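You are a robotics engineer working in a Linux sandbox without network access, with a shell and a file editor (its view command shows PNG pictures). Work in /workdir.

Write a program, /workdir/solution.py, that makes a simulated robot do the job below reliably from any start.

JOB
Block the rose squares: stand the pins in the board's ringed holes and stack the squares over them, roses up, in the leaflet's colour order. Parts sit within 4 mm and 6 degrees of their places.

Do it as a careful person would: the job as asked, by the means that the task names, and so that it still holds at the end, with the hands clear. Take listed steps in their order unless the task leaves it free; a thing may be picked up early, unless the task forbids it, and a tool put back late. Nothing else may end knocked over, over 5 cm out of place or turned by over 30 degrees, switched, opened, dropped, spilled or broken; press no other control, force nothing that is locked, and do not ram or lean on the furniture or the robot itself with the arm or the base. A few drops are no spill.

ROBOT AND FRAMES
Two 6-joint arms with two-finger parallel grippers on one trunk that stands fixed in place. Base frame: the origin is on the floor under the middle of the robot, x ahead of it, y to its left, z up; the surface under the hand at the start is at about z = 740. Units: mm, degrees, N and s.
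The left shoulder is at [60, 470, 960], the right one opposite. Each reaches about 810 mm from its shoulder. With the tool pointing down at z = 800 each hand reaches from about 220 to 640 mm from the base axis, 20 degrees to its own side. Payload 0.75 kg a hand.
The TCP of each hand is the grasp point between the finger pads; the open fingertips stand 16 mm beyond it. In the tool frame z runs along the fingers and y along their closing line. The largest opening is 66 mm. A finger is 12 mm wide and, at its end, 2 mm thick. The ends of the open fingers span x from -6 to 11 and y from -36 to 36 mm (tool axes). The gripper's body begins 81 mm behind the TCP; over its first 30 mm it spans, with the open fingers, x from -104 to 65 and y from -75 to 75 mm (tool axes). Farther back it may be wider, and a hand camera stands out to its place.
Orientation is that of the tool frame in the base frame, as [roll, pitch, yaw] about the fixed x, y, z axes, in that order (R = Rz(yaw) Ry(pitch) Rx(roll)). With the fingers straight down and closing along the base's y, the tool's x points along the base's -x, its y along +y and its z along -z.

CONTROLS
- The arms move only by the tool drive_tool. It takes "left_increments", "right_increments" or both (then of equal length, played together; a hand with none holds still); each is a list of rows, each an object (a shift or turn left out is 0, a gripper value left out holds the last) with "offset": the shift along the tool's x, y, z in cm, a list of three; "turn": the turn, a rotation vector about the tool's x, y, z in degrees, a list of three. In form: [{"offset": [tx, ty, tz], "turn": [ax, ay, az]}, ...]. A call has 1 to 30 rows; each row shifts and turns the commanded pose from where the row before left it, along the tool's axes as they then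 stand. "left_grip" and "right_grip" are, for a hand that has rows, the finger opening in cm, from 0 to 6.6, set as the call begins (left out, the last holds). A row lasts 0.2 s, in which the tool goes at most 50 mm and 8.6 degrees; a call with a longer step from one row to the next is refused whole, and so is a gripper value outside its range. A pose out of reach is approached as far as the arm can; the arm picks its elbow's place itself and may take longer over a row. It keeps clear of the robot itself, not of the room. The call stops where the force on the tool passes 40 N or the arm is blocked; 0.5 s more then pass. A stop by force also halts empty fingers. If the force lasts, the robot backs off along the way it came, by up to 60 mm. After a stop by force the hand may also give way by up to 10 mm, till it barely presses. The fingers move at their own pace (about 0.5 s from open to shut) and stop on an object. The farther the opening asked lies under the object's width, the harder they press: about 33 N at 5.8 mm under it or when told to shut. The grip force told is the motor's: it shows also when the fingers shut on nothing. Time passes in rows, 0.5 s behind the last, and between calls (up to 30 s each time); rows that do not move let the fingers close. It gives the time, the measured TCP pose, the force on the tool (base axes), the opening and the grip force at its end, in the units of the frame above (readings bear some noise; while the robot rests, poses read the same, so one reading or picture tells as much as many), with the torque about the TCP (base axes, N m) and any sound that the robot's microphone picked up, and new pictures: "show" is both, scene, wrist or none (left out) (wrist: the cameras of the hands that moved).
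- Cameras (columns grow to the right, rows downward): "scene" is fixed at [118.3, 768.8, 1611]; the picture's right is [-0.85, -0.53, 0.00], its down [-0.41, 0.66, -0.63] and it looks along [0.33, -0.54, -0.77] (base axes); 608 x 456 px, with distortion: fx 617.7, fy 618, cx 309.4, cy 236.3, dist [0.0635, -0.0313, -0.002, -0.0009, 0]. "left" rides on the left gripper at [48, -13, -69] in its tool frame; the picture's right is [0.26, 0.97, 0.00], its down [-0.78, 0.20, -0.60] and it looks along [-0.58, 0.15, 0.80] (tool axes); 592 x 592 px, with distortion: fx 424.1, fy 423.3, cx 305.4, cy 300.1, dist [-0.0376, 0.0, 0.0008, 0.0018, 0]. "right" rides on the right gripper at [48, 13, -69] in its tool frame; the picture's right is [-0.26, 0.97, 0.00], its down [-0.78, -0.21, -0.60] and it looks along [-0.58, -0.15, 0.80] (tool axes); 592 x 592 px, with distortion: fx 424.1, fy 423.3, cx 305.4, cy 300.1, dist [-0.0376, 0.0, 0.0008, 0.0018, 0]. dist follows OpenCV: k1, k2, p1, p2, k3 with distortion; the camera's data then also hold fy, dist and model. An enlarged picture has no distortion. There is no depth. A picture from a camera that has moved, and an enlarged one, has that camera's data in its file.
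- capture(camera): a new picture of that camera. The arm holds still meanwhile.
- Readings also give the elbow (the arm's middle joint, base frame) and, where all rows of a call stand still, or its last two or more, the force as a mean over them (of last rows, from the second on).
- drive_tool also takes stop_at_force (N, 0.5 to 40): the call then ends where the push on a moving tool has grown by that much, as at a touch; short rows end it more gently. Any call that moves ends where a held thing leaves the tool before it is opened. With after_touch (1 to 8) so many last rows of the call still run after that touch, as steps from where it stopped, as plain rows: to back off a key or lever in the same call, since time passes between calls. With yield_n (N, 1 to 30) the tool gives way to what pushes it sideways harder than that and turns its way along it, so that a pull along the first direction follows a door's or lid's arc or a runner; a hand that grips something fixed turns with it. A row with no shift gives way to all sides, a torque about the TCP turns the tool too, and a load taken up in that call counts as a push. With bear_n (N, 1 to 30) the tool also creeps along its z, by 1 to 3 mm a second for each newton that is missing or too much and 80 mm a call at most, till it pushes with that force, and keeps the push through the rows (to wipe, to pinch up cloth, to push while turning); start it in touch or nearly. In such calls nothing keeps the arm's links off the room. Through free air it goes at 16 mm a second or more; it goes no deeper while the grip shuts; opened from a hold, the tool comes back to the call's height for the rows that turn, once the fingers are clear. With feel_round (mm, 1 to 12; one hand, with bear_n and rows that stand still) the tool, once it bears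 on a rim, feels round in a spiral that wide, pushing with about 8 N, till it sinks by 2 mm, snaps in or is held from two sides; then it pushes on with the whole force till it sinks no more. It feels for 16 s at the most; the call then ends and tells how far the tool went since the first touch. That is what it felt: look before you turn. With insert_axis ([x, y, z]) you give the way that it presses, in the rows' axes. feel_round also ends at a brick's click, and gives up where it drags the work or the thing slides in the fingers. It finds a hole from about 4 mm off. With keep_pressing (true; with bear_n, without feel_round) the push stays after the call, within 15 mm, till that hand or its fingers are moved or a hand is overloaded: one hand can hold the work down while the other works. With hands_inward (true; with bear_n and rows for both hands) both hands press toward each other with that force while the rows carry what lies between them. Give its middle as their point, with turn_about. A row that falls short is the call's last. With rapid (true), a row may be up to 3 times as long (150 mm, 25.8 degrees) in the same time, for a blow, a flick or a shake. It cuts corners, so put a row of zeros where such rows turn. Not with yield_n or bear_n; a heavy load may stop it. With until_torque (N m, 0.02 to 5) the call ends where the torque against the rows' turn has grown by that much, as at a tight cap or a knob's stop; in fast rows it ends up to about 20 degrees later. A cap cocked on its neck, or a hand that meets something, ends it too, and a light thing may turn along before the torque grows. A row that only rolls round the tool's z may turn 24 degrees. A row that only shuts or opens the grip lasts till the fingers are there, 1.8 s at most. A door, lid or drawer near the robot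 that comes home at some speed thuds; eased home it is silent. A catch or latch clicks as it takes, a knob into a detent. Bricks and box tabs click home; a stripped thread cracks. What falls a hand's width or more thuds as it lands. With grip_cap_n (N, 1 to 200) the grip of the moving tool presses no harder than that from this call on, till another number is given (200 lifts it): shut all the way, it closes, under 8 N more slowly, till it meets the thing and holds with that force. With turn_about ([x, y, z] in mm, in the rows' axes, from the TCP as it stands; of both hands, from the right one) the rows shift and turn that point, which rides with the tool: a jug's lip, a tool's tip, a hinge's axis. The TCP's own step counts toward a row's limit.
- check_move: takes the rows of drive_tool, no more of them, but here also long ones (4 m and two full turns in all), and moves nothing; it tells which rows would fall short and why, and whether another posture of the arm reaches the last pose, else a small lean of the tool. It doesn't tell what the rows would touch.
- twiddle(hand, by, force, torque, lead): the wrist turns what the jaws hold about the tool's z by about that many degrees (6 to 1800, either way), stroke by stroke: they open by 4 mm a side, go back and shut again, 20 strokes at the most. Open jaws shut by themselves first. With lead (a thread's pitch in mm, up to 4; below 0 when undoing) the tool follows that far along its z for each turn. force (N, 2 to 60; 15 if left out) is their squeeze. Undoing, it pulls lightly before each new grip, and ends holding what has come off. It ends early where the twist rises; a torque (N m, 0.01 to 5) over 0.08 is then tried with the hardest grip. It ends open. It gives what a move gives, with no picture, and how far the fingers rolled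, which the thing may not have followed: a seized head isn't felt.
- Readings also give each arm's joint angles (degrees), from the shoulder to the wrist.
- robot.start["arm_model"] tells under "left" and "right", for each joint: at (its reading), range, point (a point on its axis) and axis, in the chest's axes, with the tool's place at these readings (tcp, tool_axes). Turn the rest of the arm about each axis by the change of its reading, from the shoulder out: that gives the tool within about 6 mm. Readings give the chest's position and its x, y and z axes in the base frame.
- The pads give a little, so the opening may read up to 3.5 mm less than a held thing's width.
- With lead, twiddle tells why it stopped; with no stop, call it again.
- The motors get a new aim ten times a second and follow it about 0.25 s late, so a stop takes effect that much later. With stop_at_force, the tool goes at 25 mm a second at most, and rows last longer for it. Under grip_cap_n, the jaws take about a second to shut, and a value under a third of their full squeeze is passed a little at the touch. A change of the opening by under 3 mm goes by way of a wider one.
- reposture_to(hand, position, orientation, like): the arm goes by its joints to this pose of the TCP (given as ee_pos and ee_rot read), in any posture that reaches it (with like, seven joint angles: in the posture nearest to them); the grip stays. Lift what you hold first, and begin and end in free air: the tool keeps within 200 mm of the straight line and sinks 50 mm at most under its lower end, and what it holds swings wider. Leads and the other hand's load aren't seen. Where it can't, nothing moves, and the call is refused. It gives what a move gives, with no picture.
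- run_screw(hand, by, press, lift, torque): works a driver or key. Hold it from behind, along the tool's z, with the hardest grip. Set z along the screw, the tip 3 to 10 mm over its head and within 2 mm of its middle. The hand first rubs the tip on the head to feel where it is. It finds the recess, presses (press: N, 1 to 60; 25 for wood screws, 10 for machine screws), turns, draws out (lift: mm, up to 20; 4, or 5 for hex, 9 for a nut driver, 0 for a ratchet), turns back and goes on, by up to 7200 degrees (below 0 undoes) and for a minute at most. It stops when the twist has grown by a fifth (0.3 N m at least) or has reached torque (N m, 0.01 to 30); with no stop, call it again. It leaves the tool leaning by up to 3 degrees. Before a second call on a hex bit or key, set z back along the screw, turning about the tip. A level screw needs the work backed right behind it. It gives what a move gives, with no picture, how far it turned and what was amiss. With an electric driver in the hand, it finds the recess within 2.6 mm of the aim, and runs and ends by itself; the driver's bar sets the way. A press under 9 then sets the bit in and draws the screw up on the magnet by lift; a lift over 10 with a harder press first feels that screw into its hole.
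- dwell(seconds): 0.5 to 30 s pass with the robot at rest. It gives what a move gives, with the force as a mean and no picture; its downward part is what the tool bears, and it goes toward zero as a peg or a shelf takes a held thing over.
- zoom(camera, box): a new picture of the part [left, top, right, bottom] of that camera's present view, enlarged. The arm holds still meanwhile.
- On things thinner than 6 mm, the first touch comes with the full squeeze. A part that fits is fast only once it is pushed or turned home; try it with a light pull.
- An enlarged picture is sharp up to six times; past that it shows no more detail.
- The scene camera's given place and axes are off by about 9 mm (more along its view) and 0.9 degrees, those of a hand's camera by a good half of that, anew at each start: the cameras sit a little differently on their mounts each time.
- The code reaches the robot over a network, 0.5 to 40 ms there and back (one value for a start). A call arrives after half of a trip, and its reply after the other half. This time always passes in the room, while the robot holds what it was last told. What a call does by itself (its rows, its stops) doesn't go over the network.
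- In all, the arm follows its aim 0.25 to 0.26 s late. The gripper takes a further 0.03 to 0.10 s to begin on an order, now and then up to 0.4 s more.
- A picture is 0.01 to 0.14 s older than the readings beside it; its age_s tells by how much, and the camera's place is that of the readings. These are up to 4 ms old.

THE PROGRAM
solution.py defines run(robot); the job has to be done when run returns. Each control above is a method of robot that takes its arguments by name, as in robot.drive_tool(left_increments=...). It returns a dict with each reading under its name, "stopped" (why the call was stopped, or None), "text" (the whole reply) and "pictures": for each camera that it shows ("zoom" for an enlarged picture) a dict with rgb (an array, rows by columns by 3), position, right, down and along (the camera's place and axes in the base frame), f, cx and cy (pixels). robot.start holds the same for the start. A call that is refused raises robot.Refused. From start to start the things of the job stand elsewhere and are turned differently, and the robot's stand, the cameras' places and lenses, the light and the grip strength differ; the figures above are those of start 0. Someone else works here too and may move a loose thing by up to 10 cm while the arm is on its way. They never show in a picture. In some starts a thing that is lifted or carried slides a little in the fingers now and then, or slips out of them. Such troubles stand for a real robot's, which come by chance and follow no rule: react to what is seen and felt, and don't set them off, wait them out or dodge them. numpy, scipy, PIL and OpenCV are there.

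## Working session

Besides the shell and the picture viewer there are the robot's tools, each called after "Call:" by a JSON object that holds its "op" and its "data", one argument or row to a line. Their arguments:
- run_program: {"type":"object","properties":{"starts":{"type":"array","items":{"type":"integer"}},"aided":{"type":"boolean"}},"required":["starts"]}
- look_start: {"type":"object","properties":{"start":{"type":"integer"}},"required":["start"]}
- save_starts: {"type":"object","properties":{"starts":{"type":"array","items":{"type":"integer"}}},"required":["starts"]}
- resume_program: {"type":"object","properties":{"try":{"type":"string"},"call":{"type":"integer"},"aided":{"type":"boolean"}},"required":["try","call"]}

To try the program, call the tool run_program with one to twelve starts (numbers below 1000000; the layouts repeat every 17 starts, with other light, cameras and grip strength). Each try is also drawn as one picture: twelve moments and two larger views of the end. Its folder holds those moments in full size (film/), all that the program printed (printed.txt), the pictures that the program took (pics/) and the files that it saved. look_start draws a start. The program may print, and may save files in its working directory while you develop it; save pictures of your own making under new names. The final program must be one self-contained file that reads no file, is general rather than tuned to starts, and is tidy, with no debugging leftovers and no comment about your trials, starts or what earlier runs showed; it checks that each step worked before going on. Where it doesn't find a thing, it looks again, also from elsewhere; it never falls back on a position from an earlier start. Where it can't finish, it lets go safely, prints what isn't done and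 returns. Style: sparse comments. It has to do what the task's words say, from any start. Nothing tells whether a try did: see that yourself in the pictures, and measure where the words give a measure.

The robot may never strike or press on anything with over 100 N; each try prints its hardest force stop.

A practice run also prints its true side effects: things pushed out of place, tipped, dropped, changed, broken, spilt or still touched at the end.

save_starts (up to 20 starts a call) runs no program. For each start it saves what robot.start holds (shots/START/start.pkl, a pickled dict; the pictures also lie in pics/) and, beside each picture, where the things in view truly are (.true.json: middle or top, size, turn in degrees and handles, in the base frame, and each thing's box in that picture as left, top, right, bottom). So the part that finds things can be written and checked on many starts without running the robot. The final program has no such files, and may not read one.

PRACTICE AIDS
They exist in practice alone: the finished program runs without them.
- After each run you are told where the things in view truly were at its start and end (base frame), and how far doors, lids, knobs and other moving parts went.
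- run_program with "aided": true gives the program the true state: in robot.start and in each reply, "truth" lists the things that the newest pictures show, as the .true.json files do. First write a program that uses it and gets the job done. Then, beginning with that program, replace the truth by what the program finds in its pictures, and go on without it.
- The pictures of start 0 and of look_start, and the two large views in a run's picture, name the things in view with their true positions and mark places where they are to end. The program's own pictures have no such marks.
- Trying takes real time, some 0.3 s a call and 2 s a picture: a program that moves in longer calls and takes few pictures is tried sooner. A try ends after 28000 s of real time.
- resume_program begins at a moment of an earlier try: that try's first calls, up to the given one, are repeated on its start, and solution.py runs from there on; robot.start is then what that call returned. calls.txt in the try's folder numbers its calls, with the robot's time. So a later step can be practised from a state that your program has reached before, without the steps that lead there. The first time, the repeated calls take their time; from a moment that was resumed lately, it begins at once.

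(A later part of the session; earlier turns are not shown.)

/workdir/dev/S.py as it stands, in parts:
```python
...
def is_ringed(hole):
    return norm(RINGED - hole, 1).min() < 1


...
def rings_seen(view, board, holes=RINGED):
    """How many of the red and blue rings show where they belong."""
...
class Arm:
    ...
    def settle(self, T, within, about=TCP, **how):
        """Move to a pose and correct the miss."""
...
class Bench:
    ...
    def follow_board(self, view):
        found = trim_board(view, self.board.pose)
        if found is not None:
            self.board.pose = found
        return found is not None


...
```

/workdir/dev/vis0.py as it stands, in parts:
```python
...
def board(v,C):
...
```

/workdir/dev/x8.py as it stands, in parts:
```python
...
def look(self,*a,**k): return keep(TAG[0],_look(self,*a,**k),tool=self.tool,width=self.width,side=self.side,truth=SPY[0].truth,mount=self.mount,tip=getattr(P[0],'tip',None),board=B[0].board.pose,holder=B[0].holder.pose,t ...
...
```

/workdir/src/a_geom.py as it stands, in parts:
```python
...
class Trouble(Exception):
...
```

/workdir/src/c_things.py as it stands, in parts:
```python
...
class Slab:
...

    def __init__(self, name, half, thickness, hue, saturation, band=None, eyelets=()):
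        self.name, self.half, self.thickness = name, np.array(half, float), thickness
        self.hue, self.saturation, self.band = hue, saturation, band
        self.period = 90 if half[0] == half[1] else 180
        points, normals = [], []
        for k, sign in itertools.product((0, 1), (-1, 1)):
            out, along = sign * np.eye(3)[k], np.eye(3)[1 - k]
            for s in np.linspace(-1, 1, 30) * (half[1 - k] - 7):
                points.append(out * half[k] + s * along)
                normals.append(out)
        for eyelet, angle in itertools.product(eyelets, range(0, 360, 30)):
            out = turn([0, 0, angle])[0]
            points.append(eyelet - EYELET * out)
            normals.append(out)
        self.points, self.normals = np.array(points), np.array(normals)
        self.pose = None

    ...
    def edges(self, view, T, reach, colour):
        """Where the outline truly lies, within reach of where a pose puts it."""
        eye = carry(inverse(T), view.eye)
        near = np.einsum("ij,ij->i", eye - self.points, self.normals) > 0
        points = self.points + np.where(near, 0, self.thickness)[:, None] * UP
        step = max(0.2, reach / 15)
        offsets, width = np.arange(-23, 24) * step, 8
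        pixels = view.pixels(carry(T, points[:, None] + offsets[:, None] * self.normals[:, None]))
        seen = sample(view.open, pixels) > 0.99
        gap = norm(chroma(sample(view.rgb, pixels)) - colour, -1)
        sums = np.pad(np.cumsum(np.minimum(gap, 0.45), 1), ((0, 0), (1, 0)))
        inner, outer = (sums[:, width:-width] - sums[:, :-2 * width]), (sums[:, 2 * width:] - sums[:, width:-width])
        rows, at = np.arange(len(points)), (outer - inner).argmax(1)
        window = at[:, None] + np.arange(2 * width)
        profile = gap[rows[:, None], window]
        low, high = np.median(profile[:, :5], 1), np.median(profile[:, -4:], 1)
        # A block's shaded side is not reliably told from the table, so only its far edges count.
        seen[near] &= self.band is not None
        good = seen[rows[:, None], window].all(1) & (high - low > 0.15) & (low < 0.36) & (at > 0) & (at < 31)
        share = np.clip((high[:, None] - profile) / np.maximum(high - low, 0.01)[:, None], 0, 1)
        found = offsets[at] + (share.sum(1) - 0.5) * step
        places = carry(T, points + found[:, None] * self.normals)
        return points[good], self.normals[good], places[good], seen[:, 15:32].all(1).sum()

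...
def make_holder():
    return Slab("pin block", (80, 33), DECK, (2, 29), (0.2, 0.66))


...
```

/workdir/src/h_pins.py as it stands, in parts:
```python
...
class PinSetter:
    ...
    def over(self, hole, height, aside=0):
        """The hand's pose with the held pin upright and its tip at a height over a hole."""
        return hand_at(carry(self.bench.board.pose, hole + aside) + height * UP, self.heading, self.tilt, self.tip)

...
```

```bash
cd /workdir; cat src/h_pins.py src/i_squares.py
```

```text
# ---------------------------------------------------------------- the pins

PIN_PAD = np.array([2.5, 0, 8.0])
PIN_OPENING = 20.0
SWERVES = (0, -10, 10, -20, 20, -30, 30, -45, 45)
TRIES = np.array([[0, 0, 0], [0, 0, 0], [1, 0, 0], [-1, 0, 0], [0, 1, 0], [0, -1, 0]])


class PinSetter:
    """Stands the pins with the left hand. The held pin runs from pad to tip, both in the tool's frame."""

    def __init__(self, bench):
        self.bench, self.arm, self.shell = bench, bench.left, hand_shell("left", PIN_OPENING)
        self.pad = self.tip = self.source = self.heading = None
        self.lost, self.mishaps = 0, 0

    @property
    def tilt(self):
        return bearing((self.tip - self.pad)[[2, 0]])

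    def hold(self, pad, tilt, length):
        self.pad, self.tip = pad, pad + length * turn([0, tilt, 0])[:, 2]

    def best_hand(self, point, tilt, pins):
        """The easiest pose of the hand at a point among upright pins: its cost, and the pose."""
        best = (np.inf, None)
        for swerve in SWERVES:
            T = hand_at(point, self.arm.radial(point) + swerve, tilt, PIN_PAD)
            strain = max(self.arm.strain(T), self.arm.strain(shifted(T, 85 * UP)))
            if strain < best[0]:
                gap = clearance(carry(T, self.shell), pins, [self.bench.board, self.bench.holder])
                best = first([best, (strain + max(0, 9 - gap, 17 - 3 * gap), T)])
        return best

    def hand_over(self, hole, tilt, length):
        point = carry(self.bench.board.pose, hole) + (length - HOLE_DEPTH) * UP
        return self.best_hand(point, tilt, self.bench.pin_tops())

    def plan(self, hole):
        """Choose a pin, the hand's tilt, how far above the pin's foot to hold it, and the hand's pose."""
        tops, options = self.bench.pin_tops(), [(np.inf,)]
        nearest = sorted(range(len(self.bench.stocked)), key=lambda i: norm(tops[i] - self.arm.shoulder))[:3]
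        for tilt in range(20, 62, 4):
            length = min(73, 41 / np.sin(np.radians(tilt)))
            cost = self.hand_over(hole, tilt, length)[0] + tilt / 12
            for rank, i in enumerate(nearest if cost < first(options)[0] else []):
                more, T = self.best_hand(tops[i] - (PIN_LENGTH - length) * UP, tilt, tops[:i] + tops[i + 1:])
                options.append((cost + more + rank, i, tilt, length, T))
        if first(options)[0] == np.inf:
            raise Trouble("a pin or its hole is out of reach")
        return first(options)[1:]

    def pick(self, hole):
        arm, bench = self.arm, self.bench
        bench.find(bench.holder, arm)
        i, tilt, length, T = self.plan(hole)
        self.source = block, slot = bench.stocked[i]
        foot = carry(block.pose, slot - HOLE_DEPTH * UP)
        top, above = foot + PIN_LENGTH * UP, (PIN_LENGTH - length) * UP
        arm.move(shifted(T, above + 45 * UP), step=40)
        arm.settle(shifted(T, above + 22 * UP), 2.0, grip=PIN_OPENING)
        found = find_pin([arm.look()], top, foot + HOLE_DEPTH * UP, (9, 9))
        if found is None:
            arm.unreached.append(T)
            raise Trouble("a pin was not seen in its block")
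        # A pin drawn askew jams and lifts the block: take it as it leans, and stand it upright first.
        lean = np.degrees(np.cross(UP, found - top) @ T[:3, 1] / PIN_LENGTH)
        leaning = pivoted(T, foot, lean * T[:3, 1])
        arm.move(shifted(T, found - top + above + 6 * UP), step=12)
        arm.settle(leaning, 1.5, PIN_PAD, step=8)
        arm.grip(0)
        if arm.width < 2:
            raise Trouble("the fingers missed a pin")
        length = carry(arm.tool, PIN_PAD)[2] - foot[2]
        upright = arm.tool @ inverse(leaning) @ T
        arm.move(upright, step=3, free=False)
        arm.move(shifted(upright, 28 * UP), step=5, free=False)
        view = arm.look()
        stayed, lifted = (block.match(view, shifted(block.pose, z * UP)) for z in (0, 24))
        if lifted > max(stayed, 0.3):
            arm.move(upright, step=5, free=False)
            raise Trouble("a pin jammed in its block")
        bench.stocked.pop(i)
        self.hold(PIN_PAD, tilt, length)
        arm.rise(75)

    def check_hold(self):
        if self.arm.width < 2:
            raise Trouble("a pin slipped out of the fingers")

    def over(self, hole, height, aside=0):
        """The hand's pose with the held pin upright and its tip at a height over a hole."""
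        return hand_at(carry(self.bench.board.pose, hole + aside) + height * UP, self.heading, self.tilt, self.tip)

    def measure(self, hole):
        """Find the hole and the pin's tip, the tip against two backgrounds."""
        arm, bench, views, tilt = self.arm, self.bench, [], self.tilt
        for height in (48, 32):
            arm.settle(self.over(hole, height), 2.5, self.tip, loose=True)
            self.check_hold()
            views.append(arm.look())
            bench.follow_board(views[-1])
        if not any(rings_seen(view, bench.board.pose, hole[None]) for view in views) and is_ringed(hole):
            raise Trouble("the ringed hole is not where it was")
        views[0].pose, length = views[1].pose, norm(self.tip - self.pad)
        for swung in (0, -16, 16, -32, 32):
            tip = self.pad + length * turn([0, tilt + swung, 0])[:, 2]
            found = find_pin(views, carry(arm.tool, tip), carry(arm.tool, self.pad), (3, 12))
            if found is not None:
                self.tip = carry(inverse(arm.tool), found)
                break
        if found is None or abs(self.tilt - tilt) > 12:
            raise Trouble("a pin has turned in the fingers")

    def insert(self, hole):
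        arm, bench = self.arm, self.bench
        self.check_hold()
        _, hand = self.hand_over(hole, self.tilt, norm(self.tip - self.pad))
        if hand is None:
            raise Trouble("a hole is out of reach")
        self.heading = heading_of(hand)
        arm.move(self.over(hole, STANDING + 15), step=35, about=self.tip, loose=True)
        for aside in 1.3 * TRIES:
            self.measure(hole)
            arm.settle(self.over(hole, 5), 1.5, self.tip, loose=True)
            bench.follow_board(arm.look())
            arm.settle(self.over(hole, 4, aside), 1.0, self.tip, loose=True)
            self.check_hold()
            for goal in (7, 13, 19):
                arm.move(self.over(hole, -goal, aside * (goal < 10)), 3, self.tip, loose=True, free=False)
                depth = (carry(bench.board.pose, hole) - carry(arm.tool, self.tip))[2]
                if depth < goal - 4.5:
                    break
            if depth > 11:
                arm.grip(PIN_OPENING)
                arm.move(self.over(hole, 16), 12, self.tip, loose=True)
                self.tip = None
                if not self.stands(bench.board, hole, arm.look()):
                    self.lost += 1
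                    raise Trouble("a pin does not stand in its hole")
                return
            # The tip has met the board, which tells how far the pin stands out.
            self.hold(self.pad, self.tilt, norm(self.tip - self.pad) - depth)
            arm.move(self.over(hole, 12), 6, self.tip, loose=True)
        raise Trouble("a pin did not go into its hole")

    def stands(self, block, hole, view=None):
        """Whether a pin stands in a hole, by this picture or else by two from other sides."""
        mouth = carry(block.pose, hole)
        others = self.bench.views_of(mouth + 25 * UP, [(190, 25), (190, -25)], self.arm)
        return any(find_pin([view], mouth + STANDING * UP, mouth, (6, 6)) is not None
                   for view in itertools.chain([view] if view else [], others))

    def stand(self, hole):
        if self.lost:
            raise Lost()
        if self.tip is None:
            self.pick(hole)
        self.insert(hole)
        self.bench.standing.append(hole)

    def recover(self):
        arm = self.arm
        if self.tip is not None and arm.width < 2:
            self.tip, self.lost = None, self.lost + 1
        if self.tip is None:
            arm.grip(max(PIN_OPENING, arm.width))
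        arm.withdraw()


# ---------------------------------------------------------------- the squares

ROSE_PAD = np.array([2.5, 0, 11.5])
ROSE_GRIP, ROSE_TOP = 10.5, 15.0
TAKE_OPENING, LEAVE_OPENING = 56.0, 46.0
IN_HAND = (4, 3, 2, 4, 4, 6)
PIVOTS = (0, -6, 6, -12, 12, -19, 19, -27, 27)
QUARTERS = np.arange(0, 360, 90)
DIP = 6.0


class Stacker:
    """Threads the squares with the left hand; either hand brings them near. held is their pose in the tool's frame."""

    def __init__(self, bench):
        self.bench, self.stacked = bench, []
        self.shell = hand_shell("left", LEAVE_OPENING)
        self.open_shells = {side: hand_shell(side, TAKE_OPENING) for side in ("left", "right")}
        self.load = self.held = self.taken = None

    def rest(self, square):
        """How high over the board a square is to lie."""
        return ROSE_TOP * [other for other in self.bench.squares if other.size == square.size].index(square)

    def seat(self, square):
        return self.bench.board.pose @ pose(p=RINGS[square.size].mean(0) + self.rest(square) * UP)

    def seated(self, square):
        error = inverse(self.seat(square)) @ square.pose
        return norm(error[:2, 3]) < 5.5 and abs(error[2, 3] + 1) < 7 and lean_of(error[:3, 2]) < 6 and abs(
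            wrap(yaw_of(error), 90)) < 6

    def placings(self, square):
        """Ways for the left hand to thread a square: cost, tilt and heading."""
        arm, rose, ways = self.bench.left, carry(self.seat(square), ROSE_GRIP * UP), []
        for tilt, swerve in itertools.product(range(10, 46, 5), range(-48, 49, 8)):
            heading = arm.radial(rose) + swerve
            T = hand_at(rose, heading, tilt, ROSE_PAD)
            strain = max(arm.strain(T), arm.strain(shifted(T, 80 * UP)))
            if strain < np.inf:
                fall = max(0, -headroom(carry(T, self.shell), self.bench.pin_tops(), 4))
                if self.rest(square) + fall < STANDING - 14:
                    ways.append((strain + fall / 4 + abs(tilt - 25) / 10, tilt, heading))
        if not ways:
            raise Trouble("the pins are out of reach")
        return sorted(ways)

    def taking(self, arm, T, tilt, headings):
        """The easiest of some headings for the hand at the rose of a square lying at T: cost and pose."""
        bench, rose, best = self.bench, carry(T, ROSE_GRIP * UP), (np.inf, None)
        slant = turn_of(T @ inverse(levelled(T)))
        for heading in headings:
            if abs(wrap(heading - arm.radial(rose))) > 65:
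                continue
            hand = pivoted(hand_at(rose, heading, tilt, ROSE_PAD), rose, slant)
            cost = max(arm.strain(hand), arm.strain(shifted(hand, 100 * UP)))
            if cost < best[0]:
                gap = clearance(carry(hand, self.open_shells[arm.side]), bench.pin_tops(), [bench.board, bench.holder])
                best = first([best, (cost + max(0, 10 - gap) if gap > 2 else np.inf, hand)])
        return best if best[0] < np.inf else (np.inf, None)

    def plan(self, T, ways):
        """The best way to take a square from T straight to its pins: cost, the hand's pose there, and the way."""
        best = (np.inf, None, None)
        for way in ways:
            if way[0] < best[0]:
                heading = way[2] - yaw_of(self.bench.board.pose) + yaw_of(T)
                cost, hand = self.taking(self.bench.left, T, way[1], heading + QUARTERS)
                best = first([best, (cost + way[0], hand, way)])
        return best

    def passing(self, arm, T, goal):
        """The best way to move a square over the table: cost, and the hand's poses at both ends."""
        best = (np.inf, None, None)
        for tilt, swerve in itertools.product((25, 20, 30, 15, 35, 10, 40, 5, 45, 0), (0, -15, 15, -30, 30, -45, 45)):
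            heading = arm.radial(goal[:3, 3]) + swerve
            cost, there = self.taking(arm, goal, tilt, [heading])
            cost += abs(tilt - 22) / 10
            if cost < best[0]:
                more, here = self.taking(arm, T, tilt, heading - yaw_of(goal) + yaw_of(T) + QUARTERS)
                best = first([best, (cost + more, here, there)])
        return best

    def neighbours(self, square):
        return [other for other in self.bench.squares if other is not square and other not in self.stacked]

    def places(self, arm, square, reserved=None):
        """Places on the table for a square, near the left arm if may be, with the squares that lie in the way."""
        bench, others, found = self.bench, self.neighbours(square), []
        grid = np.mgrid[200:bench.board.pose[0, 3]:10, -400:600:10].reshape(2, -1).T
        grid = grid[[cv2.pointPolygonTest(bench.ground, point.tolist(), True) > square.half[0] - 8 for point in grid]]
        own, left = (norm(grid - each.shoulder[:2], 1) for each in (arm, bench.left))
        effort = (np.maximum(own - 600, 0) / 10 + np.maximum(left - 580, 0) / 8 + np.maximum(400 - left, 0) / 12
                  + norm(grid - square.pose[:2, 3], 1) / 150)
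        for yaw in range(0, 90, 15):
            gap = np.min([thing.gaps(square.half, grid, yaw) for thing in (bench.board, bench.holder, reserved) if thing], 0)
            gaps = np.array([other.gaps(square.half, grid, yaw) for other in others]).reshape(len(others), len(grid))
            blocked = gaps < 9
            gap = np.minimum(gap, np.where(blocked, 20, gaps).min(0, initial=20))
            cost = effort + (20 - gap) / 3 + 12 * blocked.sum(0)
            fit = (gap > 9) & (own > 280) & (own < 720) & (blocked.sum(0) == 0 if reserved else left < 700)
            found += [(cost[i], flat_pose(*grid[i], TABLE, yaw), list(itertools.compress(others, blocked[:, i])))
                      for i in np.nonzero(fit)[0]]
        return sorted(found, key=lambda option: option[0])

    def relay_plan(self, square, reserved=None):
        """Which arm is to move a square, where to, and what lies in the way there."""
        best, ways = (np.inf, None), self.placings(square)
        for arm in (self.bench.left, self.bench.right):
            if norm((square.pose[:3, 3] - arm.shoulder)[:2]) > 760:
                continue
            for cost, goal, blockers in self.places(arm, square, reserved)[:60:2]:
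                cost += min(self.plan(goal, ways)[0] - ways[0][0], 20 if reserved else 60)
                if cost < best[0]:
                    best = first([best, (cost + self.passing(arm, square.pose, goal)[0], (arm, goal, blockers))])
        if best[1] is None:
            raise Trouble(f"there is no way to move the {square.name}")
        return best[1]

    def bring_near(self, square):
        """Move a square, or first one that is in its way, to where the left hand can take it well."""
        bench, (arm, goal, blockers) = self.bench, self.relay_plan(square)
        if blockers:
            reserved = Slab("place", square.half, 0, None, None)
            reserved.pose, square = goal, blockers[0]
            arm, goal, _ = self.relay_plan(square, reserved)
        others = [bench.holder] + self.neighbours(square)
        for view in bench.views_of(goal[:3, 3], [(330, 0)], arm):
            for thing in others:
                bench.notice(view, thing)
        if min(thing.gaps(square.half, goal[None, :2, 3], yaw_of(goal))[0] for thing in others) < 5:
            return
        bench.find(square, arm)
        _, here, there = self.passing(arm, square.pose, goal)
        if here is not None:
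            goal = there @ inverse(here) @ square.pose
            self.take(arm, square, here)
            arm.move(shifted(goal, (PIN_TOP + 22 - TABLE) * UP) @ inverse(self.held), step=35)
            self.check_hold()
            self.lay_down(flat_pose(*goal[:2, 3], TABLE, yaw_of(goal)))

    def lay_down(self, goal):
        (arm, square), middle = self.load, self.held[:3, 3]
        if arm.strain(goal @ inverse(self.held)) == np.inf:
            self.held = self.taken
        arm.settle(shifted(goal, 10 * UP) @ inverse(self.held), 2.0, middle)
        arm.move(shifted(goal, -2 * UP) @ inverse(self.held), 4, middle, free=False)
        square.pose, self.load = goal, None
        arm.grip(TAKE_OPENING)
        arm.rise(30, step=10)

    def take(self, arm, square, hand):
        self.bench.make_way(arm)
        arm.travel(arm.posture(shifted(hand, 100 * UP)))
        arm.settle(shifted(hand, 35 * UP), 2.0, grip=TAKE_OPENING)
        found = square.fit(arm.look(), [square.pose], ON_TABLE, (8, 4, 2))
        if found is None:
            raise Trouble(f"the {square.name} is not where it was")
        hand, square.pose = found @ inverse(square.pose) @ hand, found
        arm.settle(shifted(hand, 6 * UP), 1.5, ROSE_PAD, step=12)
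        arm.move(hand, 3, ROSE_PAD, free=False)
        arm.grip(0)
        if arm.width < 25:
            arm.unreached.append(hand)
            raise Trouble(f"the fingers missed the {square.name}")
        self.load, self.held = (arm, square), inverse(arm.tool) @ square.pose
        self.taken = self.held
        self.check_hold()
        arm.move(shifted(arm.tool, 12 * UP), step=6)
        arm.rise(max(PIN_TOP + 15 - square.pose[2, 3], 40))
        self.check_grip()

    def check_grip(self):
        arm, square = self.load
        if arm.width < 25:
            raise Trouble(f"the {square.name} slipped out of the fingers")

    def check_hold(self):
        """Measure how the square sits in the fingers."""
        self.check_grip()
        arm, square = self.load
        guesses = [arm.tool @ pivoted(self.held, ROSE_PAD, [0, angle, 0]) for angle in PIVOTS]
        found = square.fit(arm.look(), guesses, IN_HAND)
        if found is None or lean_of((inverse(arm.tool @ self.taken) @ found)[:3, 2]) > 22:
            raise Trouble(f"the {square.name} has turned in the fingers")
        self.held = inverse(arm.tool) @ found

    def study(self, square, tilt, heading):
        """With the empty hand, in the posture that will thread the square: find the board and its pins' tops."""
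        arm, bench, holes, views = self.bench.left, self.bench, RINGS[square.size], []
        middle = carry(bench.board.pose, holes.mean(0) + (STANDING + 55) * UP)
        for each in (heading - 40 * np.sign(wrap(heading - arm.radial(middle)) + 0.01), heading):
            q = arm.posture(hand_at(middle - 50 * turn([0, 0, each])[:, 0], each, tilt, ROSE_PAD))
            view = None if q is None else bench.view_from(arm, q)
            if view and bench.follow_board(view):
                view.pose = inverse(bench.board.pose) @ view.pose
                views.append(view)
        bare = 1 - self.rest(square) / STANDING
        tops = [find_pin(views, hole + STANDING * UP, hole, (4, 4), bare) if views else None for hole in holes]
        if sum(top is None for top in tops) > 1:
            raise Trouble("the pins are not where they were")
        return np.array([hole + STANDING * UP if top is None else top for top, hole in zip(tops, holes)])

    def course(self, square, quarter, tops):
        """Tilted, the square meets two pins and then the other two, however they lean: its pose for each pair."""
        arm, board, middle = self.bench.left, self.bench.board.pose, RINGS[square.size].mean(0)
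        eyelets, options = RINGS[square.size] - middle, []
        for slope in np.array([[1, 0, 0], [-1, 0, 0], [0, 1, 0], [0, -1, 0]]):
            tilt, stages, cost = pose(turn(np.degrees(DIP / eyelets.max()) * np.cross(UP, slope))), [], 0

            def placed(x):
                return flat_pose(*middle + [*x[:2], STANDING], x[2]) @ tilt

            def misses(x, pair):
                return ((carry(placed(x), eyelets) - tops) * np.where(pair, 1, 0.25)[:, None])[:, :2].ravel()

            for pair in (eyelets @ slope > 0, eyelets @ slope < 0):
                fit = least_squares(misses, np.zeros(3), args=(pair,))
                stages.append(placed(fit.x) @ flat_pose(0, 0, 0, quarter))
                cost = max(cost, abs(fit.fun).max())
            hand = board @ shifted(stages[1], -(DIP + 7) * UP) @ inverse(self.held)
            cost += arm.strain(hand) / 6 - clearance(carry(hand, self.shell), self.bench.pin_tops(), []) / 8
            options.append((cost + abs(board[:3, :3] @ slope @ hand[:3, 1]), stages))
        return first(options)[1]

    def engage(self, T, count):
        """Lower the square from T, in the board's frame, till so many eyelets have passed their pins' tops."""
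        (arm, square), board = self.load, self.bench.board.pose
        for aside in 2 * TRIES:
            arm.settle(board @ shifted(T, aside + 4.5 * UP) @ inverse(self.held), 1.0, self.held[:3, 3], step=12)
            arm.move(board @ shifted(T, aside - 7 * UP) @ inverse(self.held), 3, self.held[:3, 3], free=False)
            self.check_hold()
            heights = carry(inverse(board) @ arm.tool @ self.held, corners(*square.half - 10))[:, 2]
            if (heights < DECK + STANDING - 3).sum() >= count:
                return
        raise Trouble(f"the {square.name} did not go over its pins")

    def thread(self, square, heading, tops):
        arm, bench = self.bench.left, self.bench
        yaw = heading + yaw_of(arm.tool @ self.held) - heading_of(arm.tool)
        quarter = 90 * round((yaw - yaw_of(bench.board.pose)) / 90)

        def over(height):
            return bench.board.pose @ flat_pose(*RINGS[square.size].mean(0) + height * UP, quarter) @ inverse(self.held)

        arm.move(over(STANDING + 24), step=35)
        self.check_hold()
        one, other = self.course(square, quarter, tops)
        self.engage(shifted(one, DIP * UP), 2)
        self.engage(shifted(other, -DIP * UP), 4)
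        rest = self.rest(square)
        fall = max(1.5, -headroom(carry(over(rest), self.shell), bench.pin_tops(), 4))
        arm.move(over(STANDING - 14), 3, self.held[:3, 3], free=False)
        arm.move(over(min(rest + fall, STANDING - 14)), 5, self.held[:3, 3], free=False)
        square.pose, self.load = self.seat(square), None
        arm.grip(LEAVE_OPENING)
        arm.move(over(STANDING + 25), 10, self.held[:3, 3])

    def stack(self, square):
        arm, bench = self.bench.left, self.bench
        for _ in range(7):
            view = bench.find(square)
            if norm((square.pose - self.seat(square))[:2, 3]) < 20:
                bench.follow_board(view)
                if self.seated(square):
                    self.stacked.append(square)
                    return
            ways = self.placings(square)
            cost, hand, way = self.plan(square.pose, ways)
            if cost > ways[0][0] + 8:
                self.bring_near(square)
                continue
            tops = self.study(square, *way[1:])
            self.take(arm, square, hand)
            self.thread(square, way[2], tops)
        raise Trouble(f"the {square.name} did not get to its place")

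    def let_go(self):
        """Lay a held square on a free place; note where one that has slipped out may be."""
        if self.load is None:
            return
        (arm, square), self.held = self.load, self.taken
        if arm.width < 25:
            square.pose, self.load = flat_pose(*arm.tool[:2, 3], TABLE, 0), None
            return
        arm.move(shifted(arm.tool, max(PIN_TOP + 45 - arm.tool[2, 3], 0) * UP), step=6, free=False)
        goals = [(cost, goal @ flat_pose(0, 0, 0, quarter)) for cost, goal, blockers in self.places(arm, square)
                 if not blockers for quarter in QUARTERS][:400]
        goal = first([(cost + arm.strain(goal @ inverse(self.held)), goal) for cost, goal in goals])[1]
        arm.move(shifted(goal, (PIN_TOP + 35 - TABLE) * UP) @ inverse(self.held), step=35)
        self.lay_down(goal)

    def recover(self):
        self.let_go()
        for arm in (self.bench.left, self.bench.right):
            if arm.width < LEAVE_OPENING - 5:
                arm.grip(LEAVE_OPENING)
            arm.withdraw()
        self.bench.find_board()
```

```bash
cd /workdir; cat dev/x_common.py dev/x8.py dev/build.py dev/last.py dev/show.py dev/util.py
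```

```text
import pickle
np.set_printoptions(precision=2,suppress=True,linewidth=200)
LOG=[];TRUTH={}
def keep(tag,view,**kw):
    d=dict(view.__dict__);d['rgb']=cv2.imencode('.png',np.clip(view.rgb,0,255).astype(np.uint8))[1];d['open']=cv2.imencode('.png',view.open.astype(np.uint8))[1]
    LOG.append(dict(d,tag=tag,**kw));return view
def save(): pickle.dump(LOG,open('log.pkl','wb'))
def truth(reply,name): return [t for t in reply.get('truth',[]) if name in t['name']]
def tell(t): return '%s %s yaw %s tilt %s z %s'%(t['name'][:9],[int(x) for x in t['centre']],t['yaw'],t['tilt'],t['foot_top_z'])
class Spy:
    def __init__(s,r): s.r=r;s.start=r.start;s.Refused=r.Refused;s.truth=[];s.last=None;s.n=0;s.time=0
    def __getattr__(s,k):
        def f(**kw):
            o=getattr(s.r,k)(**kw);s.last=o;s.n+=1
            if o.get('truth'): s.truth=o['truth']
            s.time=o.get('time_s',s.__dict__.get('time'))
            if o.get('stopped'): print('  STOPPED',k,o['stopped'])
            return o
        return f
def near(robot,name,p,r=60): return [tell(t) for t in robot.truth if name in t['name'] and norm(np.array(t['centre'][:2])-p[:2])<r]
_look=Arm.look
def look(self,*a,**k): return keep(TAG[0],_look(self,*a,**k),tool=self.tool,width=self.width,side=self.side,truth=SPY[0].truth,mount=self.mount,tip=getattr(P[0],'tip',None),board=B[0].board.pose,holder=B[0].holder.pose,time=SPY[0].time,call=SPY[0].n)
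Arm.look=look;TAG=['cal'];SPY=[0];P=[0];B=[0]
_move=Arm.move
MOVES=[]
def move(self,T,step=25.0,about=TCP,**k):
    q0=self.q;w0=self.width;r=_move(self,T,step,about,**k);e=carry(self.tool,about)-carry(T,about)
    MOVES.append(dict(q0=q0,q=self.q,T=T,about=about,e=e,cmd=self.command+self.offsets,trim=self.trim.copy(),k=k,F=SPY[0].last[self.side+'_ft_force'],w=(w0,self.width),log=len(LOG),side=self.side));return r
Arm.move=move
_fit=Slab.fit;_ref=Slab.refine;SUP=[]
def refine(self,*a):
    r=_ref(self,*a);SUP.append(round(float(r[0]),2));return r
def fit(self,view,guess,*a,**k):
    guess=list(guess);SUP.clear();T=_fit(self,view,guess,*a,**k)
    if LOG: LOG[-1].setdefault('fits',[]).append((self.name,guess[0],T,list(SUP)))
    return T
Slab.fit=fit;Slab.refine=refine
COUNT=[0]
def counted(cls,name):
    f=getattr(cls,name)
    def g(self,*a,**k): COUNT[0]+=1;return f(self,*a,**k)
    setattr(cls,name,g)
counted(PinSetter,'measure')
_ch=Stacker.check_hold
def check_hold(self):
    h=self.held;_ch(self);d=inverse(h)@self.held
    if norm(d[:3,3])>3.5 or norm(turn_of(d))>3: print('(slid',len(LOG)-1,d[:3,3].round().astype(int),turn_of(d).round().astype(int),end=') ')
Stacker.check_hold=check_hold
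_ld=Stacker.lay_down
def lay_down(self,goal): print('>'+self.load[0].side[0],self.load[1].name.split()[0],end=' ');_ld(self,goal)
Stacker.lay_down=lay_down
_no=Bench.notice
def notice(self,view,thing,*a):
    o=thing.pose;r=_no(self,view,thing,*a)
    if r and o is not None and norm((o-thing.pose)[:2,3])>14: print('(moved',thing.name,len(LOG)-1,(thing.pose-o)[:2,3].round().astype(int),end=') ')
    return r
Bench.notice=notice
class Lost(Exception): pass
def attempt(step,recover,n=4):
    for i in range(n):
        try: return step() or True
        except Trouble as t: print('[T',t,len(LOG),round(SPY[0].time),end='] ');recover()
    raise Lost()
def run(robot):
    robot=SPY[0]=Spy(robot);b=B[0]=Bench(robot)
    try:
        attempt(b.prepare,lambda:0);p=P[0]=PinSetter(b);TAG[0]='pin'
        for k in RINGS:
            for hole in sorted(RINGS[k],key=lambda h:-norm(carry(b.board.pose,h)-b.left.shoulder)):
                COUNT[0]=0;attempt(lambda:p.stand(hole),p.recover);print(COUNT[0],end=' ')
        s=Stacker(b)
        for q in b.squares:
            TAG[0]=q.name.split()[0];attempt(lambda:s.stack(q),s.recover);print(TAG[0],end='; ')
        b.park(b.left);print('DONE',len(LOG))
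    except Lost:
        TAG[0]='after';print('LOST',len(LOG))
        for v in b.sweep(LOOKOUTS[0],[(340,0)]): pass
    finally: save();pickle.dump(MOVES,open('moves.pkl','wb'))
import glob,sys
parts=sorted(glob.glob('/workdir/src/*.py'))
def text(): return ''.join(open(p).read() for p in parts)
if __name__=='__main__':
    t=text()
    for e in sys.argv[1:]: t+='\n\n'+open(e).read()
    open('/workdir/solution.py','w').write(t.rstrip()+'\n')
    open('/workdir/dev/S.py','w').write(text())
    compile(t,'solution.py','exec')
from util import *
ims=[]
for run,idx in eval(sys.argv[1]):
    L=log(run)
    for i in idx:
        e=L[i];v=mk(e);im=bgr(v);o=''
        for name,g,T,sup in e.get('fits',[]):
            q={s.name:s for s in leaflet_order()+[make_holder(),make_board()]}[name]
            dots(im,v.pixels(carry(g if T is None else T,q.points+q.thickness*UP)),(0,255,0) if T is not None else (255,0,255));o+=' %s %s %s'%(name,g[:3,3].round(),sup)
        print(run,i%len(L),e['tag'],e.get('width'),o);ims.append(label(im,'%s %d'%(run[4:],i%len(L))))
tile(ims,'dev/t.png',int(sys.argv[2]),int(sys.argv[3]))
from util import *
L=log(sys.argv[1])
if len(sys.argv)==2: print(' '.join('%d:%s'%(i,e['tag']) for i,e in enumerate(L)));sys.exit()
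idx=eval(sys.argv[4])
if isinstance(idx,str): idx=[i for i,e in enumerate(L) if e['tag']==idx][:24]
tile([label(bgr(mk(L[i])),'%d %s'%(i,L[i]['tag'])) for i in idx],'/workdir/dev/t.png',int(sys.argv[2]),int(sys.argv[3]))
import pickle,sys,glob,time; sys.path.insert(0,'/workdir/dev')
from S import *
from reach import things
from tile import tile
np.set_printoptions(precision=2,suppress=True,linewidth=200)
def mk(e):
    v=View.__new__(View);v.__dict__.update(e)
    if v.rgb.ndim<3: v.rgb=cv2.imdecode(e['rgb'],1);v.open=cv2.imdecode(e['open'],0).astype(np.float32)
    else: v.open=np.ones(v.rgb.shape[:2],np.float32)
    v.rgb=v.rgb.astype(np.float32);return v
def bgr(v): return np.ascontiguousarray(np.clip(v.rgb,0,255).astype(np.uint8)[...,::-1])
def dots(im,px,c=(0,255,0),r=1):
    for p in np.reshape(px,(-1,2)): cv2.circle(im,(int(np.clip(p[0],-1e4,1e4)*16),int(np.clip(p[1],-1e4,1e4)*16)),r*16,c,-1,cv2.LINE_AA,4)
    return im
def label(im,s): cv2.putText(im,str(s),(5,22),0,.7,(0,0,0),4);cv2.putText(im,str(s),(5,22),0,.7,(0,255,255),2);return im
class Fake:
    def __init__(s,n): s.start=pickle.load(open(f'/workdir/shots/{n%17}/start.pkl','rb'))
def log(run): return pickle.load(open(glob.glob(f'/workdir/runs/{run}/log.pkl')[-1],'rb'))
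```

```bash
cd /workdir; python3 dev/build.py dev/x_common.py dev/x8.py; wc solution.py
```

```text
 1512  8656 72515 solution.py
```

Call:
{"op": "run_program", "data": {
  "starts": [0,1],
  "aided": true
}}

```text
start 0: the program ran to its end; ended at 171 s after 158 calls; force stops 0; side effects: none; picture: runs/018_start0/film.png
truly, at the start (base frame, mm): blocking board middle [524.0, 151.0, 752.0], turned 179.0 degrees; blocking pin middle [304.0, 206.0, 789.0], turned -97.0 degrees; blocking pin middle [339.0, 201.0, 789.0], turned -97.0 degrees; blocking pin middle [299.0, 166.0, 789.0], turned -97.0 degrees; blocking pin middle [334.0, 161.0, 789.0], turned -97.0 degrees; large rose square middle [357.0, 409.0, 747.0], turned 87.0 degrees; large rose square middle [515.0, -69.0, 747.0], turned 151.0 degrees; large rose square middle [552.0, 332.0, 747.0], turned -145.0 degrees; large rose square middle [333.0, -56.0, 747.0], turned -85.0 degrees; blocking pin middle [293.0, 126.0, 789.0], turned -97.0 degrees; blocking pin middle [329.0, 122.0, 789.0], turned -97.0 degrees; blocking pin middle [288.0, 87.0, 789.0], turned -97.0 degrees; blocking pin middle [324.0, 82.0, 789.0], turned -97.0 degrees; small rose square middle [352.0, -235.0, 747.0], turned 138.0 degrees; small rose square middle [638.0, 495.0, 747.0], turned 133.0 degrees; small rose square middle [609.0, -226.0, 747.0], turned 118.0 degrees
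truly, at the end (base frame, mm): blocking board middle [524.0, 151.0, 752.0], turned 179.0 degrees; blocking pin middle [439.0, 180.0, 767.0], turned -120.0 degrees; blocking pin middle [338.0, 200.0, 788.0], turned -97.0 degrees; blocking pin middle [298.0, 165.0, 789.0], turned -97.0 degrees; blocking pin middle [333.0, 160.0, 788.0], turned -97.0 degrees; large rose square middle [357.0, 409.0, 747.0], turned 87.0 degrees; large rose square middle [515.0, -69.0, 747.0], turned 151.0 degrees; large rose square middle [552.0, 332.0, 747.0], turned -145.0 degrees; large rose square middle [333.0, -56.0, 747.0], turned -85.0 degrees; blocking pin middle [293.0, 125.0, 789.0], turned -97.0 degrees; blocking pin middle [329.0, 121.0, 788.0], turned -97.0 degrees; blocking pin middle [288.0, 85.0, 789.0], turned -97.0 degrees; blocking pin middle [324.0, 81.0, 788.0], turned -97.0 degrees; small rose square middle [352.0, -235.0, 747.0], turned 138.0 degrees; small rose square middle [638.0, 495.0, 747.0], turned 133.0 degrees; small rose square middle [609.0, -226.0, 747.0], turned 118.0 degrees
[T the ringed hole is not where it was 32 125] [T the ringed hole is not where it was 34 132] [T the ringed hole is not where it was 36 138] [T the ringed hole is not where it was 38 145] LOST 38

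start 1: the program ran to its end; ended at 203 s after 187 calls; force stops 0; side effects: none; picture: runs/018_start1/film.png
truly, at the start (base frame, mm): blocking board middle [571.0, 190.0, 752.0], turned -85.0 degrees; blocking pin middle [367.0, 350.0, 789.0], turned -100.0 degrees; blocking pin middle [402.0, 344.0, 789.0], turned -100.0 degrees; blocking pin middle [359.0, 311.0, 789.0], turned -100.0 degrees; blocking pin middle [395.0, 304.0, 789.0], turned -100.0 degrees; large rose square middle [394.0, 464.0, 747.0], turned 98.0 degrees; large rose square middle [529.0, -19.0, 747.0], turned -171.0 degrees; large rose square middle [629.0, 443.0, 747.0], turned -76.0 degrees; large rose square middle [392.0, -2.0, 747.0], turned 71.0 degrees; blocking pin middle [352.0, 271.0, 789.0], turned -100.0 degrees; blocking pin middle [387.0, 265.0, 789.0], turned -100.0 degrees; blocking pin middle [345.0, 232.0, 789.0], turned -100.0 degrees; blocking pin middle [380.0, 226.0, 789.0], turned -100.0 degrees; small rose square middle [438.0, -166.0, 747.0], turned 121.0 degrees; small rose square middle [552.0, 599.0, 747.0], turned 36.0 degrees; small rose square middle [665.0, -163.0, 747.0], turned 90.0 degrees
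truly, at the end (base frame, mm): blocking board middle [571.0, 190.0, 752.0], turned -85.0 degrees; blocking pin middle [402.0, 344.0, 789.0], turned -100.0 degrees; blocking pin middle [359.0, 311.0, 789.0], turned -100.0 degrees; blocking pin middle [395.0, 304.0, 789.0], turned -100.0 degrees; large rose square middle [394.0, 464.0, 747.0], turned 98.0 degrees; large rose square middle [529.0, -19.0, 747.0], turned -171.0 degrees; large rose square middle [629.0, 443.0, 747.0], turned -76.0 degrees; large rose square middle [392.0, -2.0, 747.0], turned 71.0 degrees; blocking pin middle [387.0, 265.0, 789.0], turned -100.0 degrees; blocking pin middle [380.0, 226.0, 789.0], turned -100.0 degrees; small rose square middle [438.0, -166.0, 747.0], turned 121.0 degrees; small rose square middle [552.0, 599.0, 747.0], turned 36.0 degrees; small rose square middle [665.0, -163.0, 747.0], turned 90.0 degrees; mobile spiral middle [599.0, -282.0, 754.0], turned -90.0 degrees; mobile spiral middle [599.0, -348.0, 754.0], turned -90.0 degrees; mobile spiral middle [419.0, -282.0, 754.0], turned -90.0 degrees
[T the board did not show clearly 12 44] [T the board did not show clearly 25 87] [T the board did not show clearly 38 130] [T the board did not show clearly 51 177] LOST 51
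```

```bash
cd /workdir; python3 dev/show.py 018_start0; python3 dev/show.py 018_start1; python3 dev/last.py "[('018_start0',[28,29,30,31]),('018_start1',[0,1,2,3,4,5,6,7,8,9,10,11])]" 4 400
```

```text
0:cal 1:cal 2:cal 3:cal 4:cal 5:cal 6:cal 7:cal 8:cal 9:cal 10:cal 11:cal 12:cal 13:cal 14:cal 15:cal 16:cal 17:cal 18:cal 19:cal 20:cal 21:cal 22:cal 23:cal 24:cal 25:cal 26:cal 27:pin 28:pin 29:pin 30:pin 31:pin 32:pin 33:pin 34:pin 35:pin 36:pin 37:pin 38:after 39:after 40:after 41:after 42:after 43:after 44:after
0:cal 1:cal 2:cal 3:cal 4:cal 5:cal 6:cal 7:cal 8:cal 9:cal 10:cal 11:cal 12:cal 13:cal 14:cal 15:cal 16:cal 17:cal 18:cal 19:cal 20:cal 21:cal 22:cal 23:cal 24:cal 25:cal 26:cal 27:cal 28:cal 29:cal 30:cal 31:cal 32:cal 33:cal 34:cal 35:cal 36:cal 37:cal 38:cal 39:cal 40:cal 41:cal 42:cal 43:cal 44:cal 45:cal 46:cal 47:cal 48:cal 49:cal 50:cal 51:after 52:after 53:after 54:after 55:after 56:after 57:after
018_start0 28 pin 20.2 
018_start0 29 pin 3.8 
018_start0 30 pin 3.8 
018_start0 31 pin 3.8 
018_start1 0 cal 66.0  board [595. 168. 740.] [0.67] board [582. 188. 740.] [1.01]
018_start1 1 cal 66.0 
018_start1 2 cal 66.0 
018_start1 3 cal 66.0 
018_start1 4 cal 66.0 
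018_start1 5 cal 66.0 
018_start1 6 cal 66.0 
018_start1 7 cal 66.0  board [566. 189. 740.] [0.0] board [581. 192. 740.] [0.0]
018_start1 8 cal 66.0  board [566. 189. 740.] [0.92] board [563. 189. 740.] [0.93]
018_start1 9 cal 66.0  board [566. 189. 740.] [0.0] board [591. 207. 740.] [0.0]
018_start1 10 cal 66.0  board [566. 189. 740.] [0.0] board [586. 197. 740.] [0.0]
018_start1 11 cal 66.0  board [566. 189. 740.] [0.0] board [578. 202. 740.] [0.0]
```

View /workdir/dev/t.png

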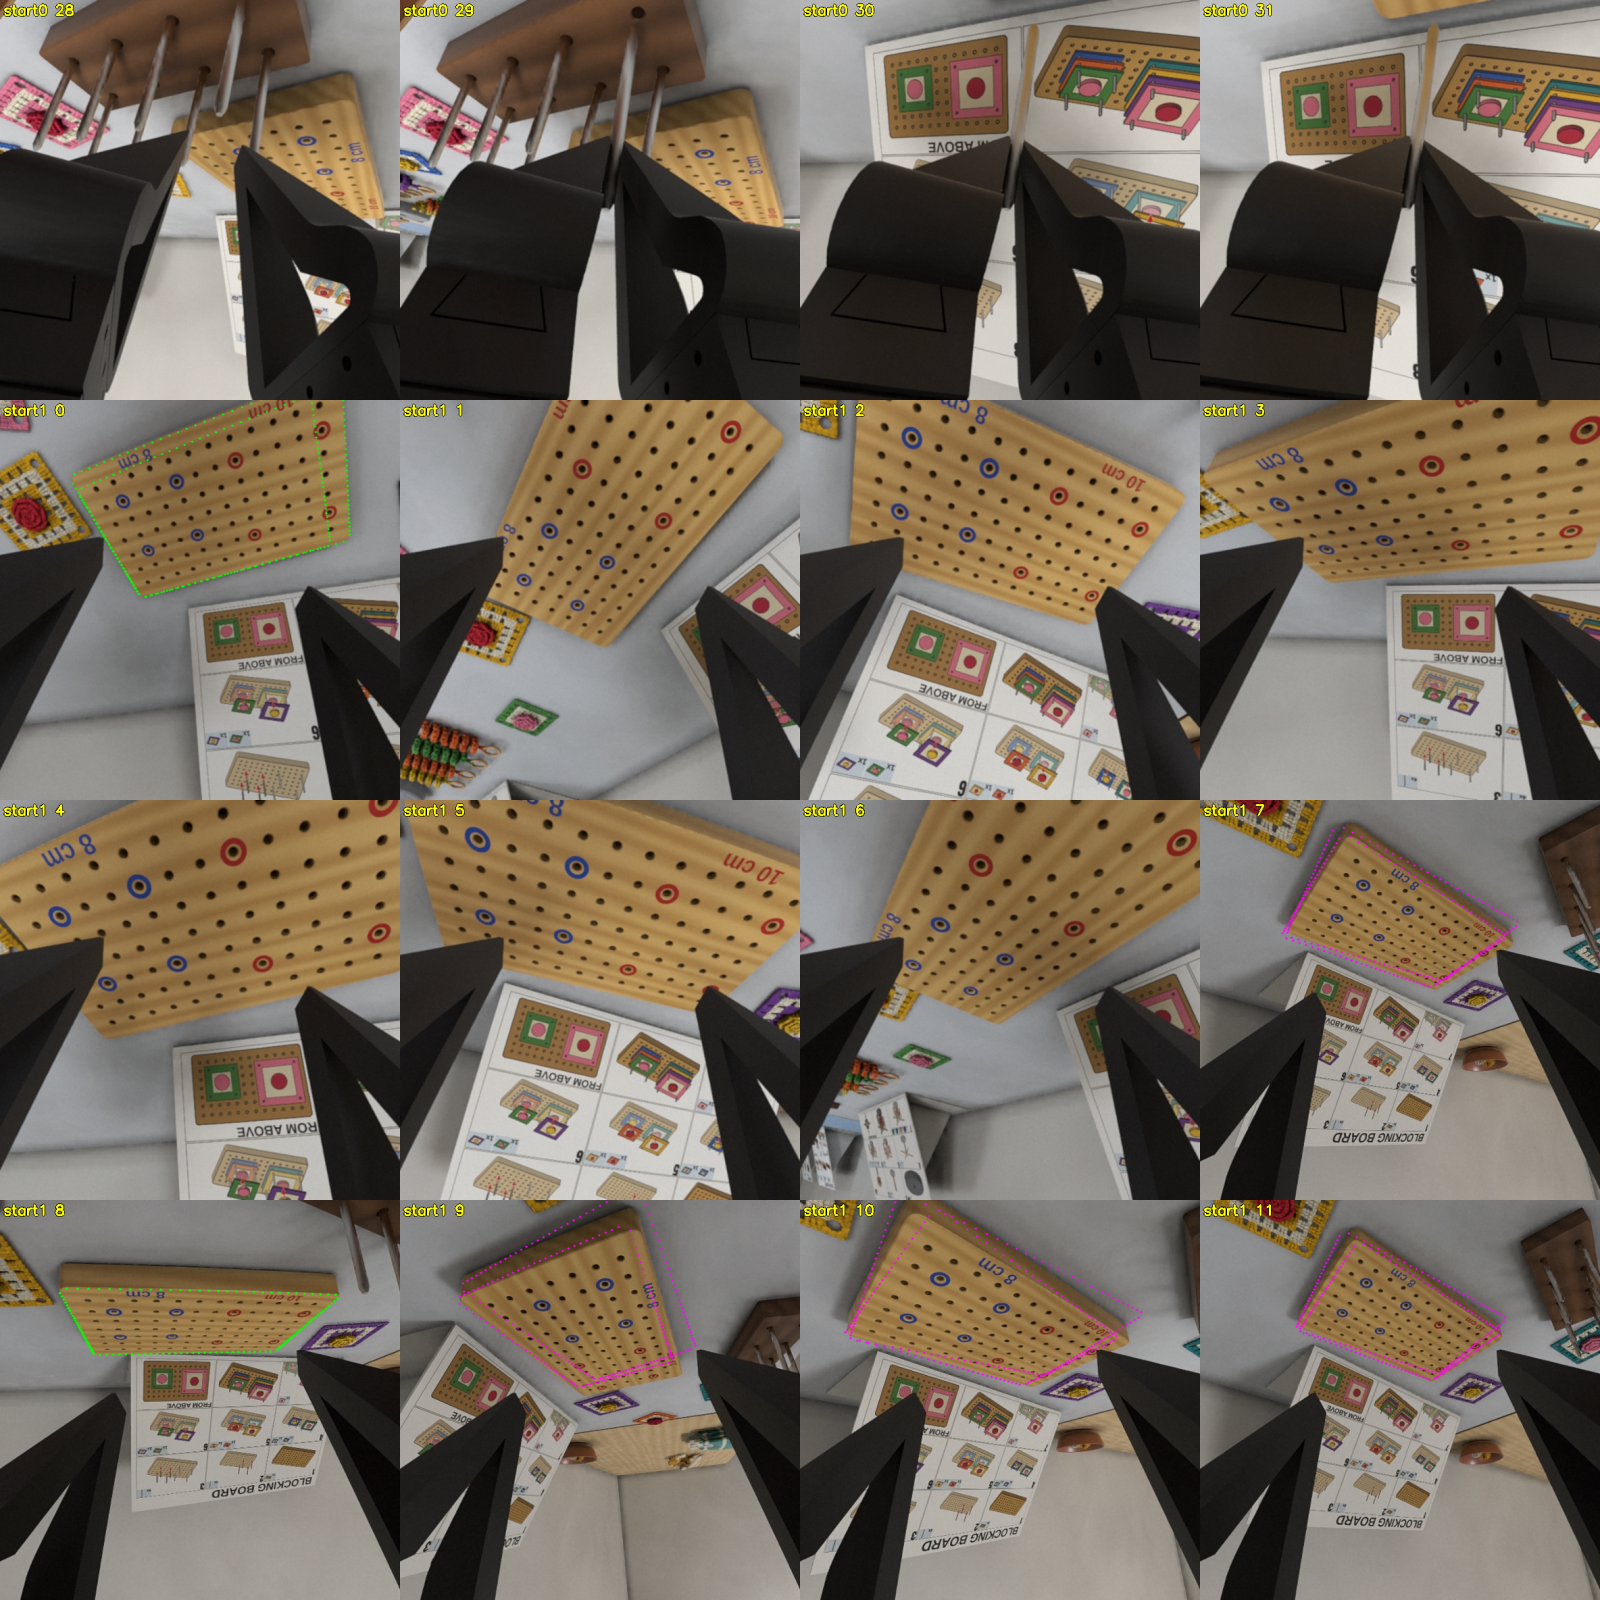

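```bash
cd /workdir; python3 - <<'E'
import re
def sub(f,a,b):
    s=open(f).read(); assert s.count(a)==1,(f,a,s.count(a)); open(f,'w').write(s.replace(a,b))
sub('src/c_things.py','''band=None, eyelets=()):
        self.name, self.half, self.thickness = name, np.array(half, float), thickness
        self.hue, self.saturation, self.band = hue, saturation, band''','''band=None, eyelets=(), dark=False):
        self.name, self.half, self.thickness = name, np.array(half, float), thickness
        self.hue, self.saturation, self.band, self.dark = hue, saturation, band, dark''')
sub('src/c_things.py','''        # A block's shaded side is not reliably told from the table, so only its far edges count.
        seen[near] &= self.band is not None''','''        # A dark block's shaded side is not reliably told from its shadow, so only its far edges count.
        seen[near] &= not self.dark''')
sub('src/c_things.py','''(2, 29), (0.2, 0.66))''','''(2, 29), (0.2, 0.66), dark=True)''')
sub('src/h_pins.py','''        if not any(rings_seen(view, bench.board.pose, hole[None]) for view in views) and is_ringed(hole):
            raise Trouble("the ringed hole is not where it was")
''','')
sub('src/h_pins.py','''            bench.follow_board(arm.look())
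            arm.settle(self.over(hole, 4''','''            view = arm.look()
            bench.follow_board(view)
            if is_ringed(hole) and not rings_seen(view, bench.board.pose, hole[None]):
                raise Trouble("the ringed hole is not where it was")
            arm.settle(self.over(hole, 4''')
E
cat > dev/ed.py <<'E'
def sub(f,a,b):
    f='/workdir/'+f;s=open(f).read(); assert s.count(a)==1,(f,a,s.count(a)); open(f,'w').write(s.replace(a,b))
E
python3 dev/build.py dev/x_common.py dev/x8.py
```

```text
(no output)
```

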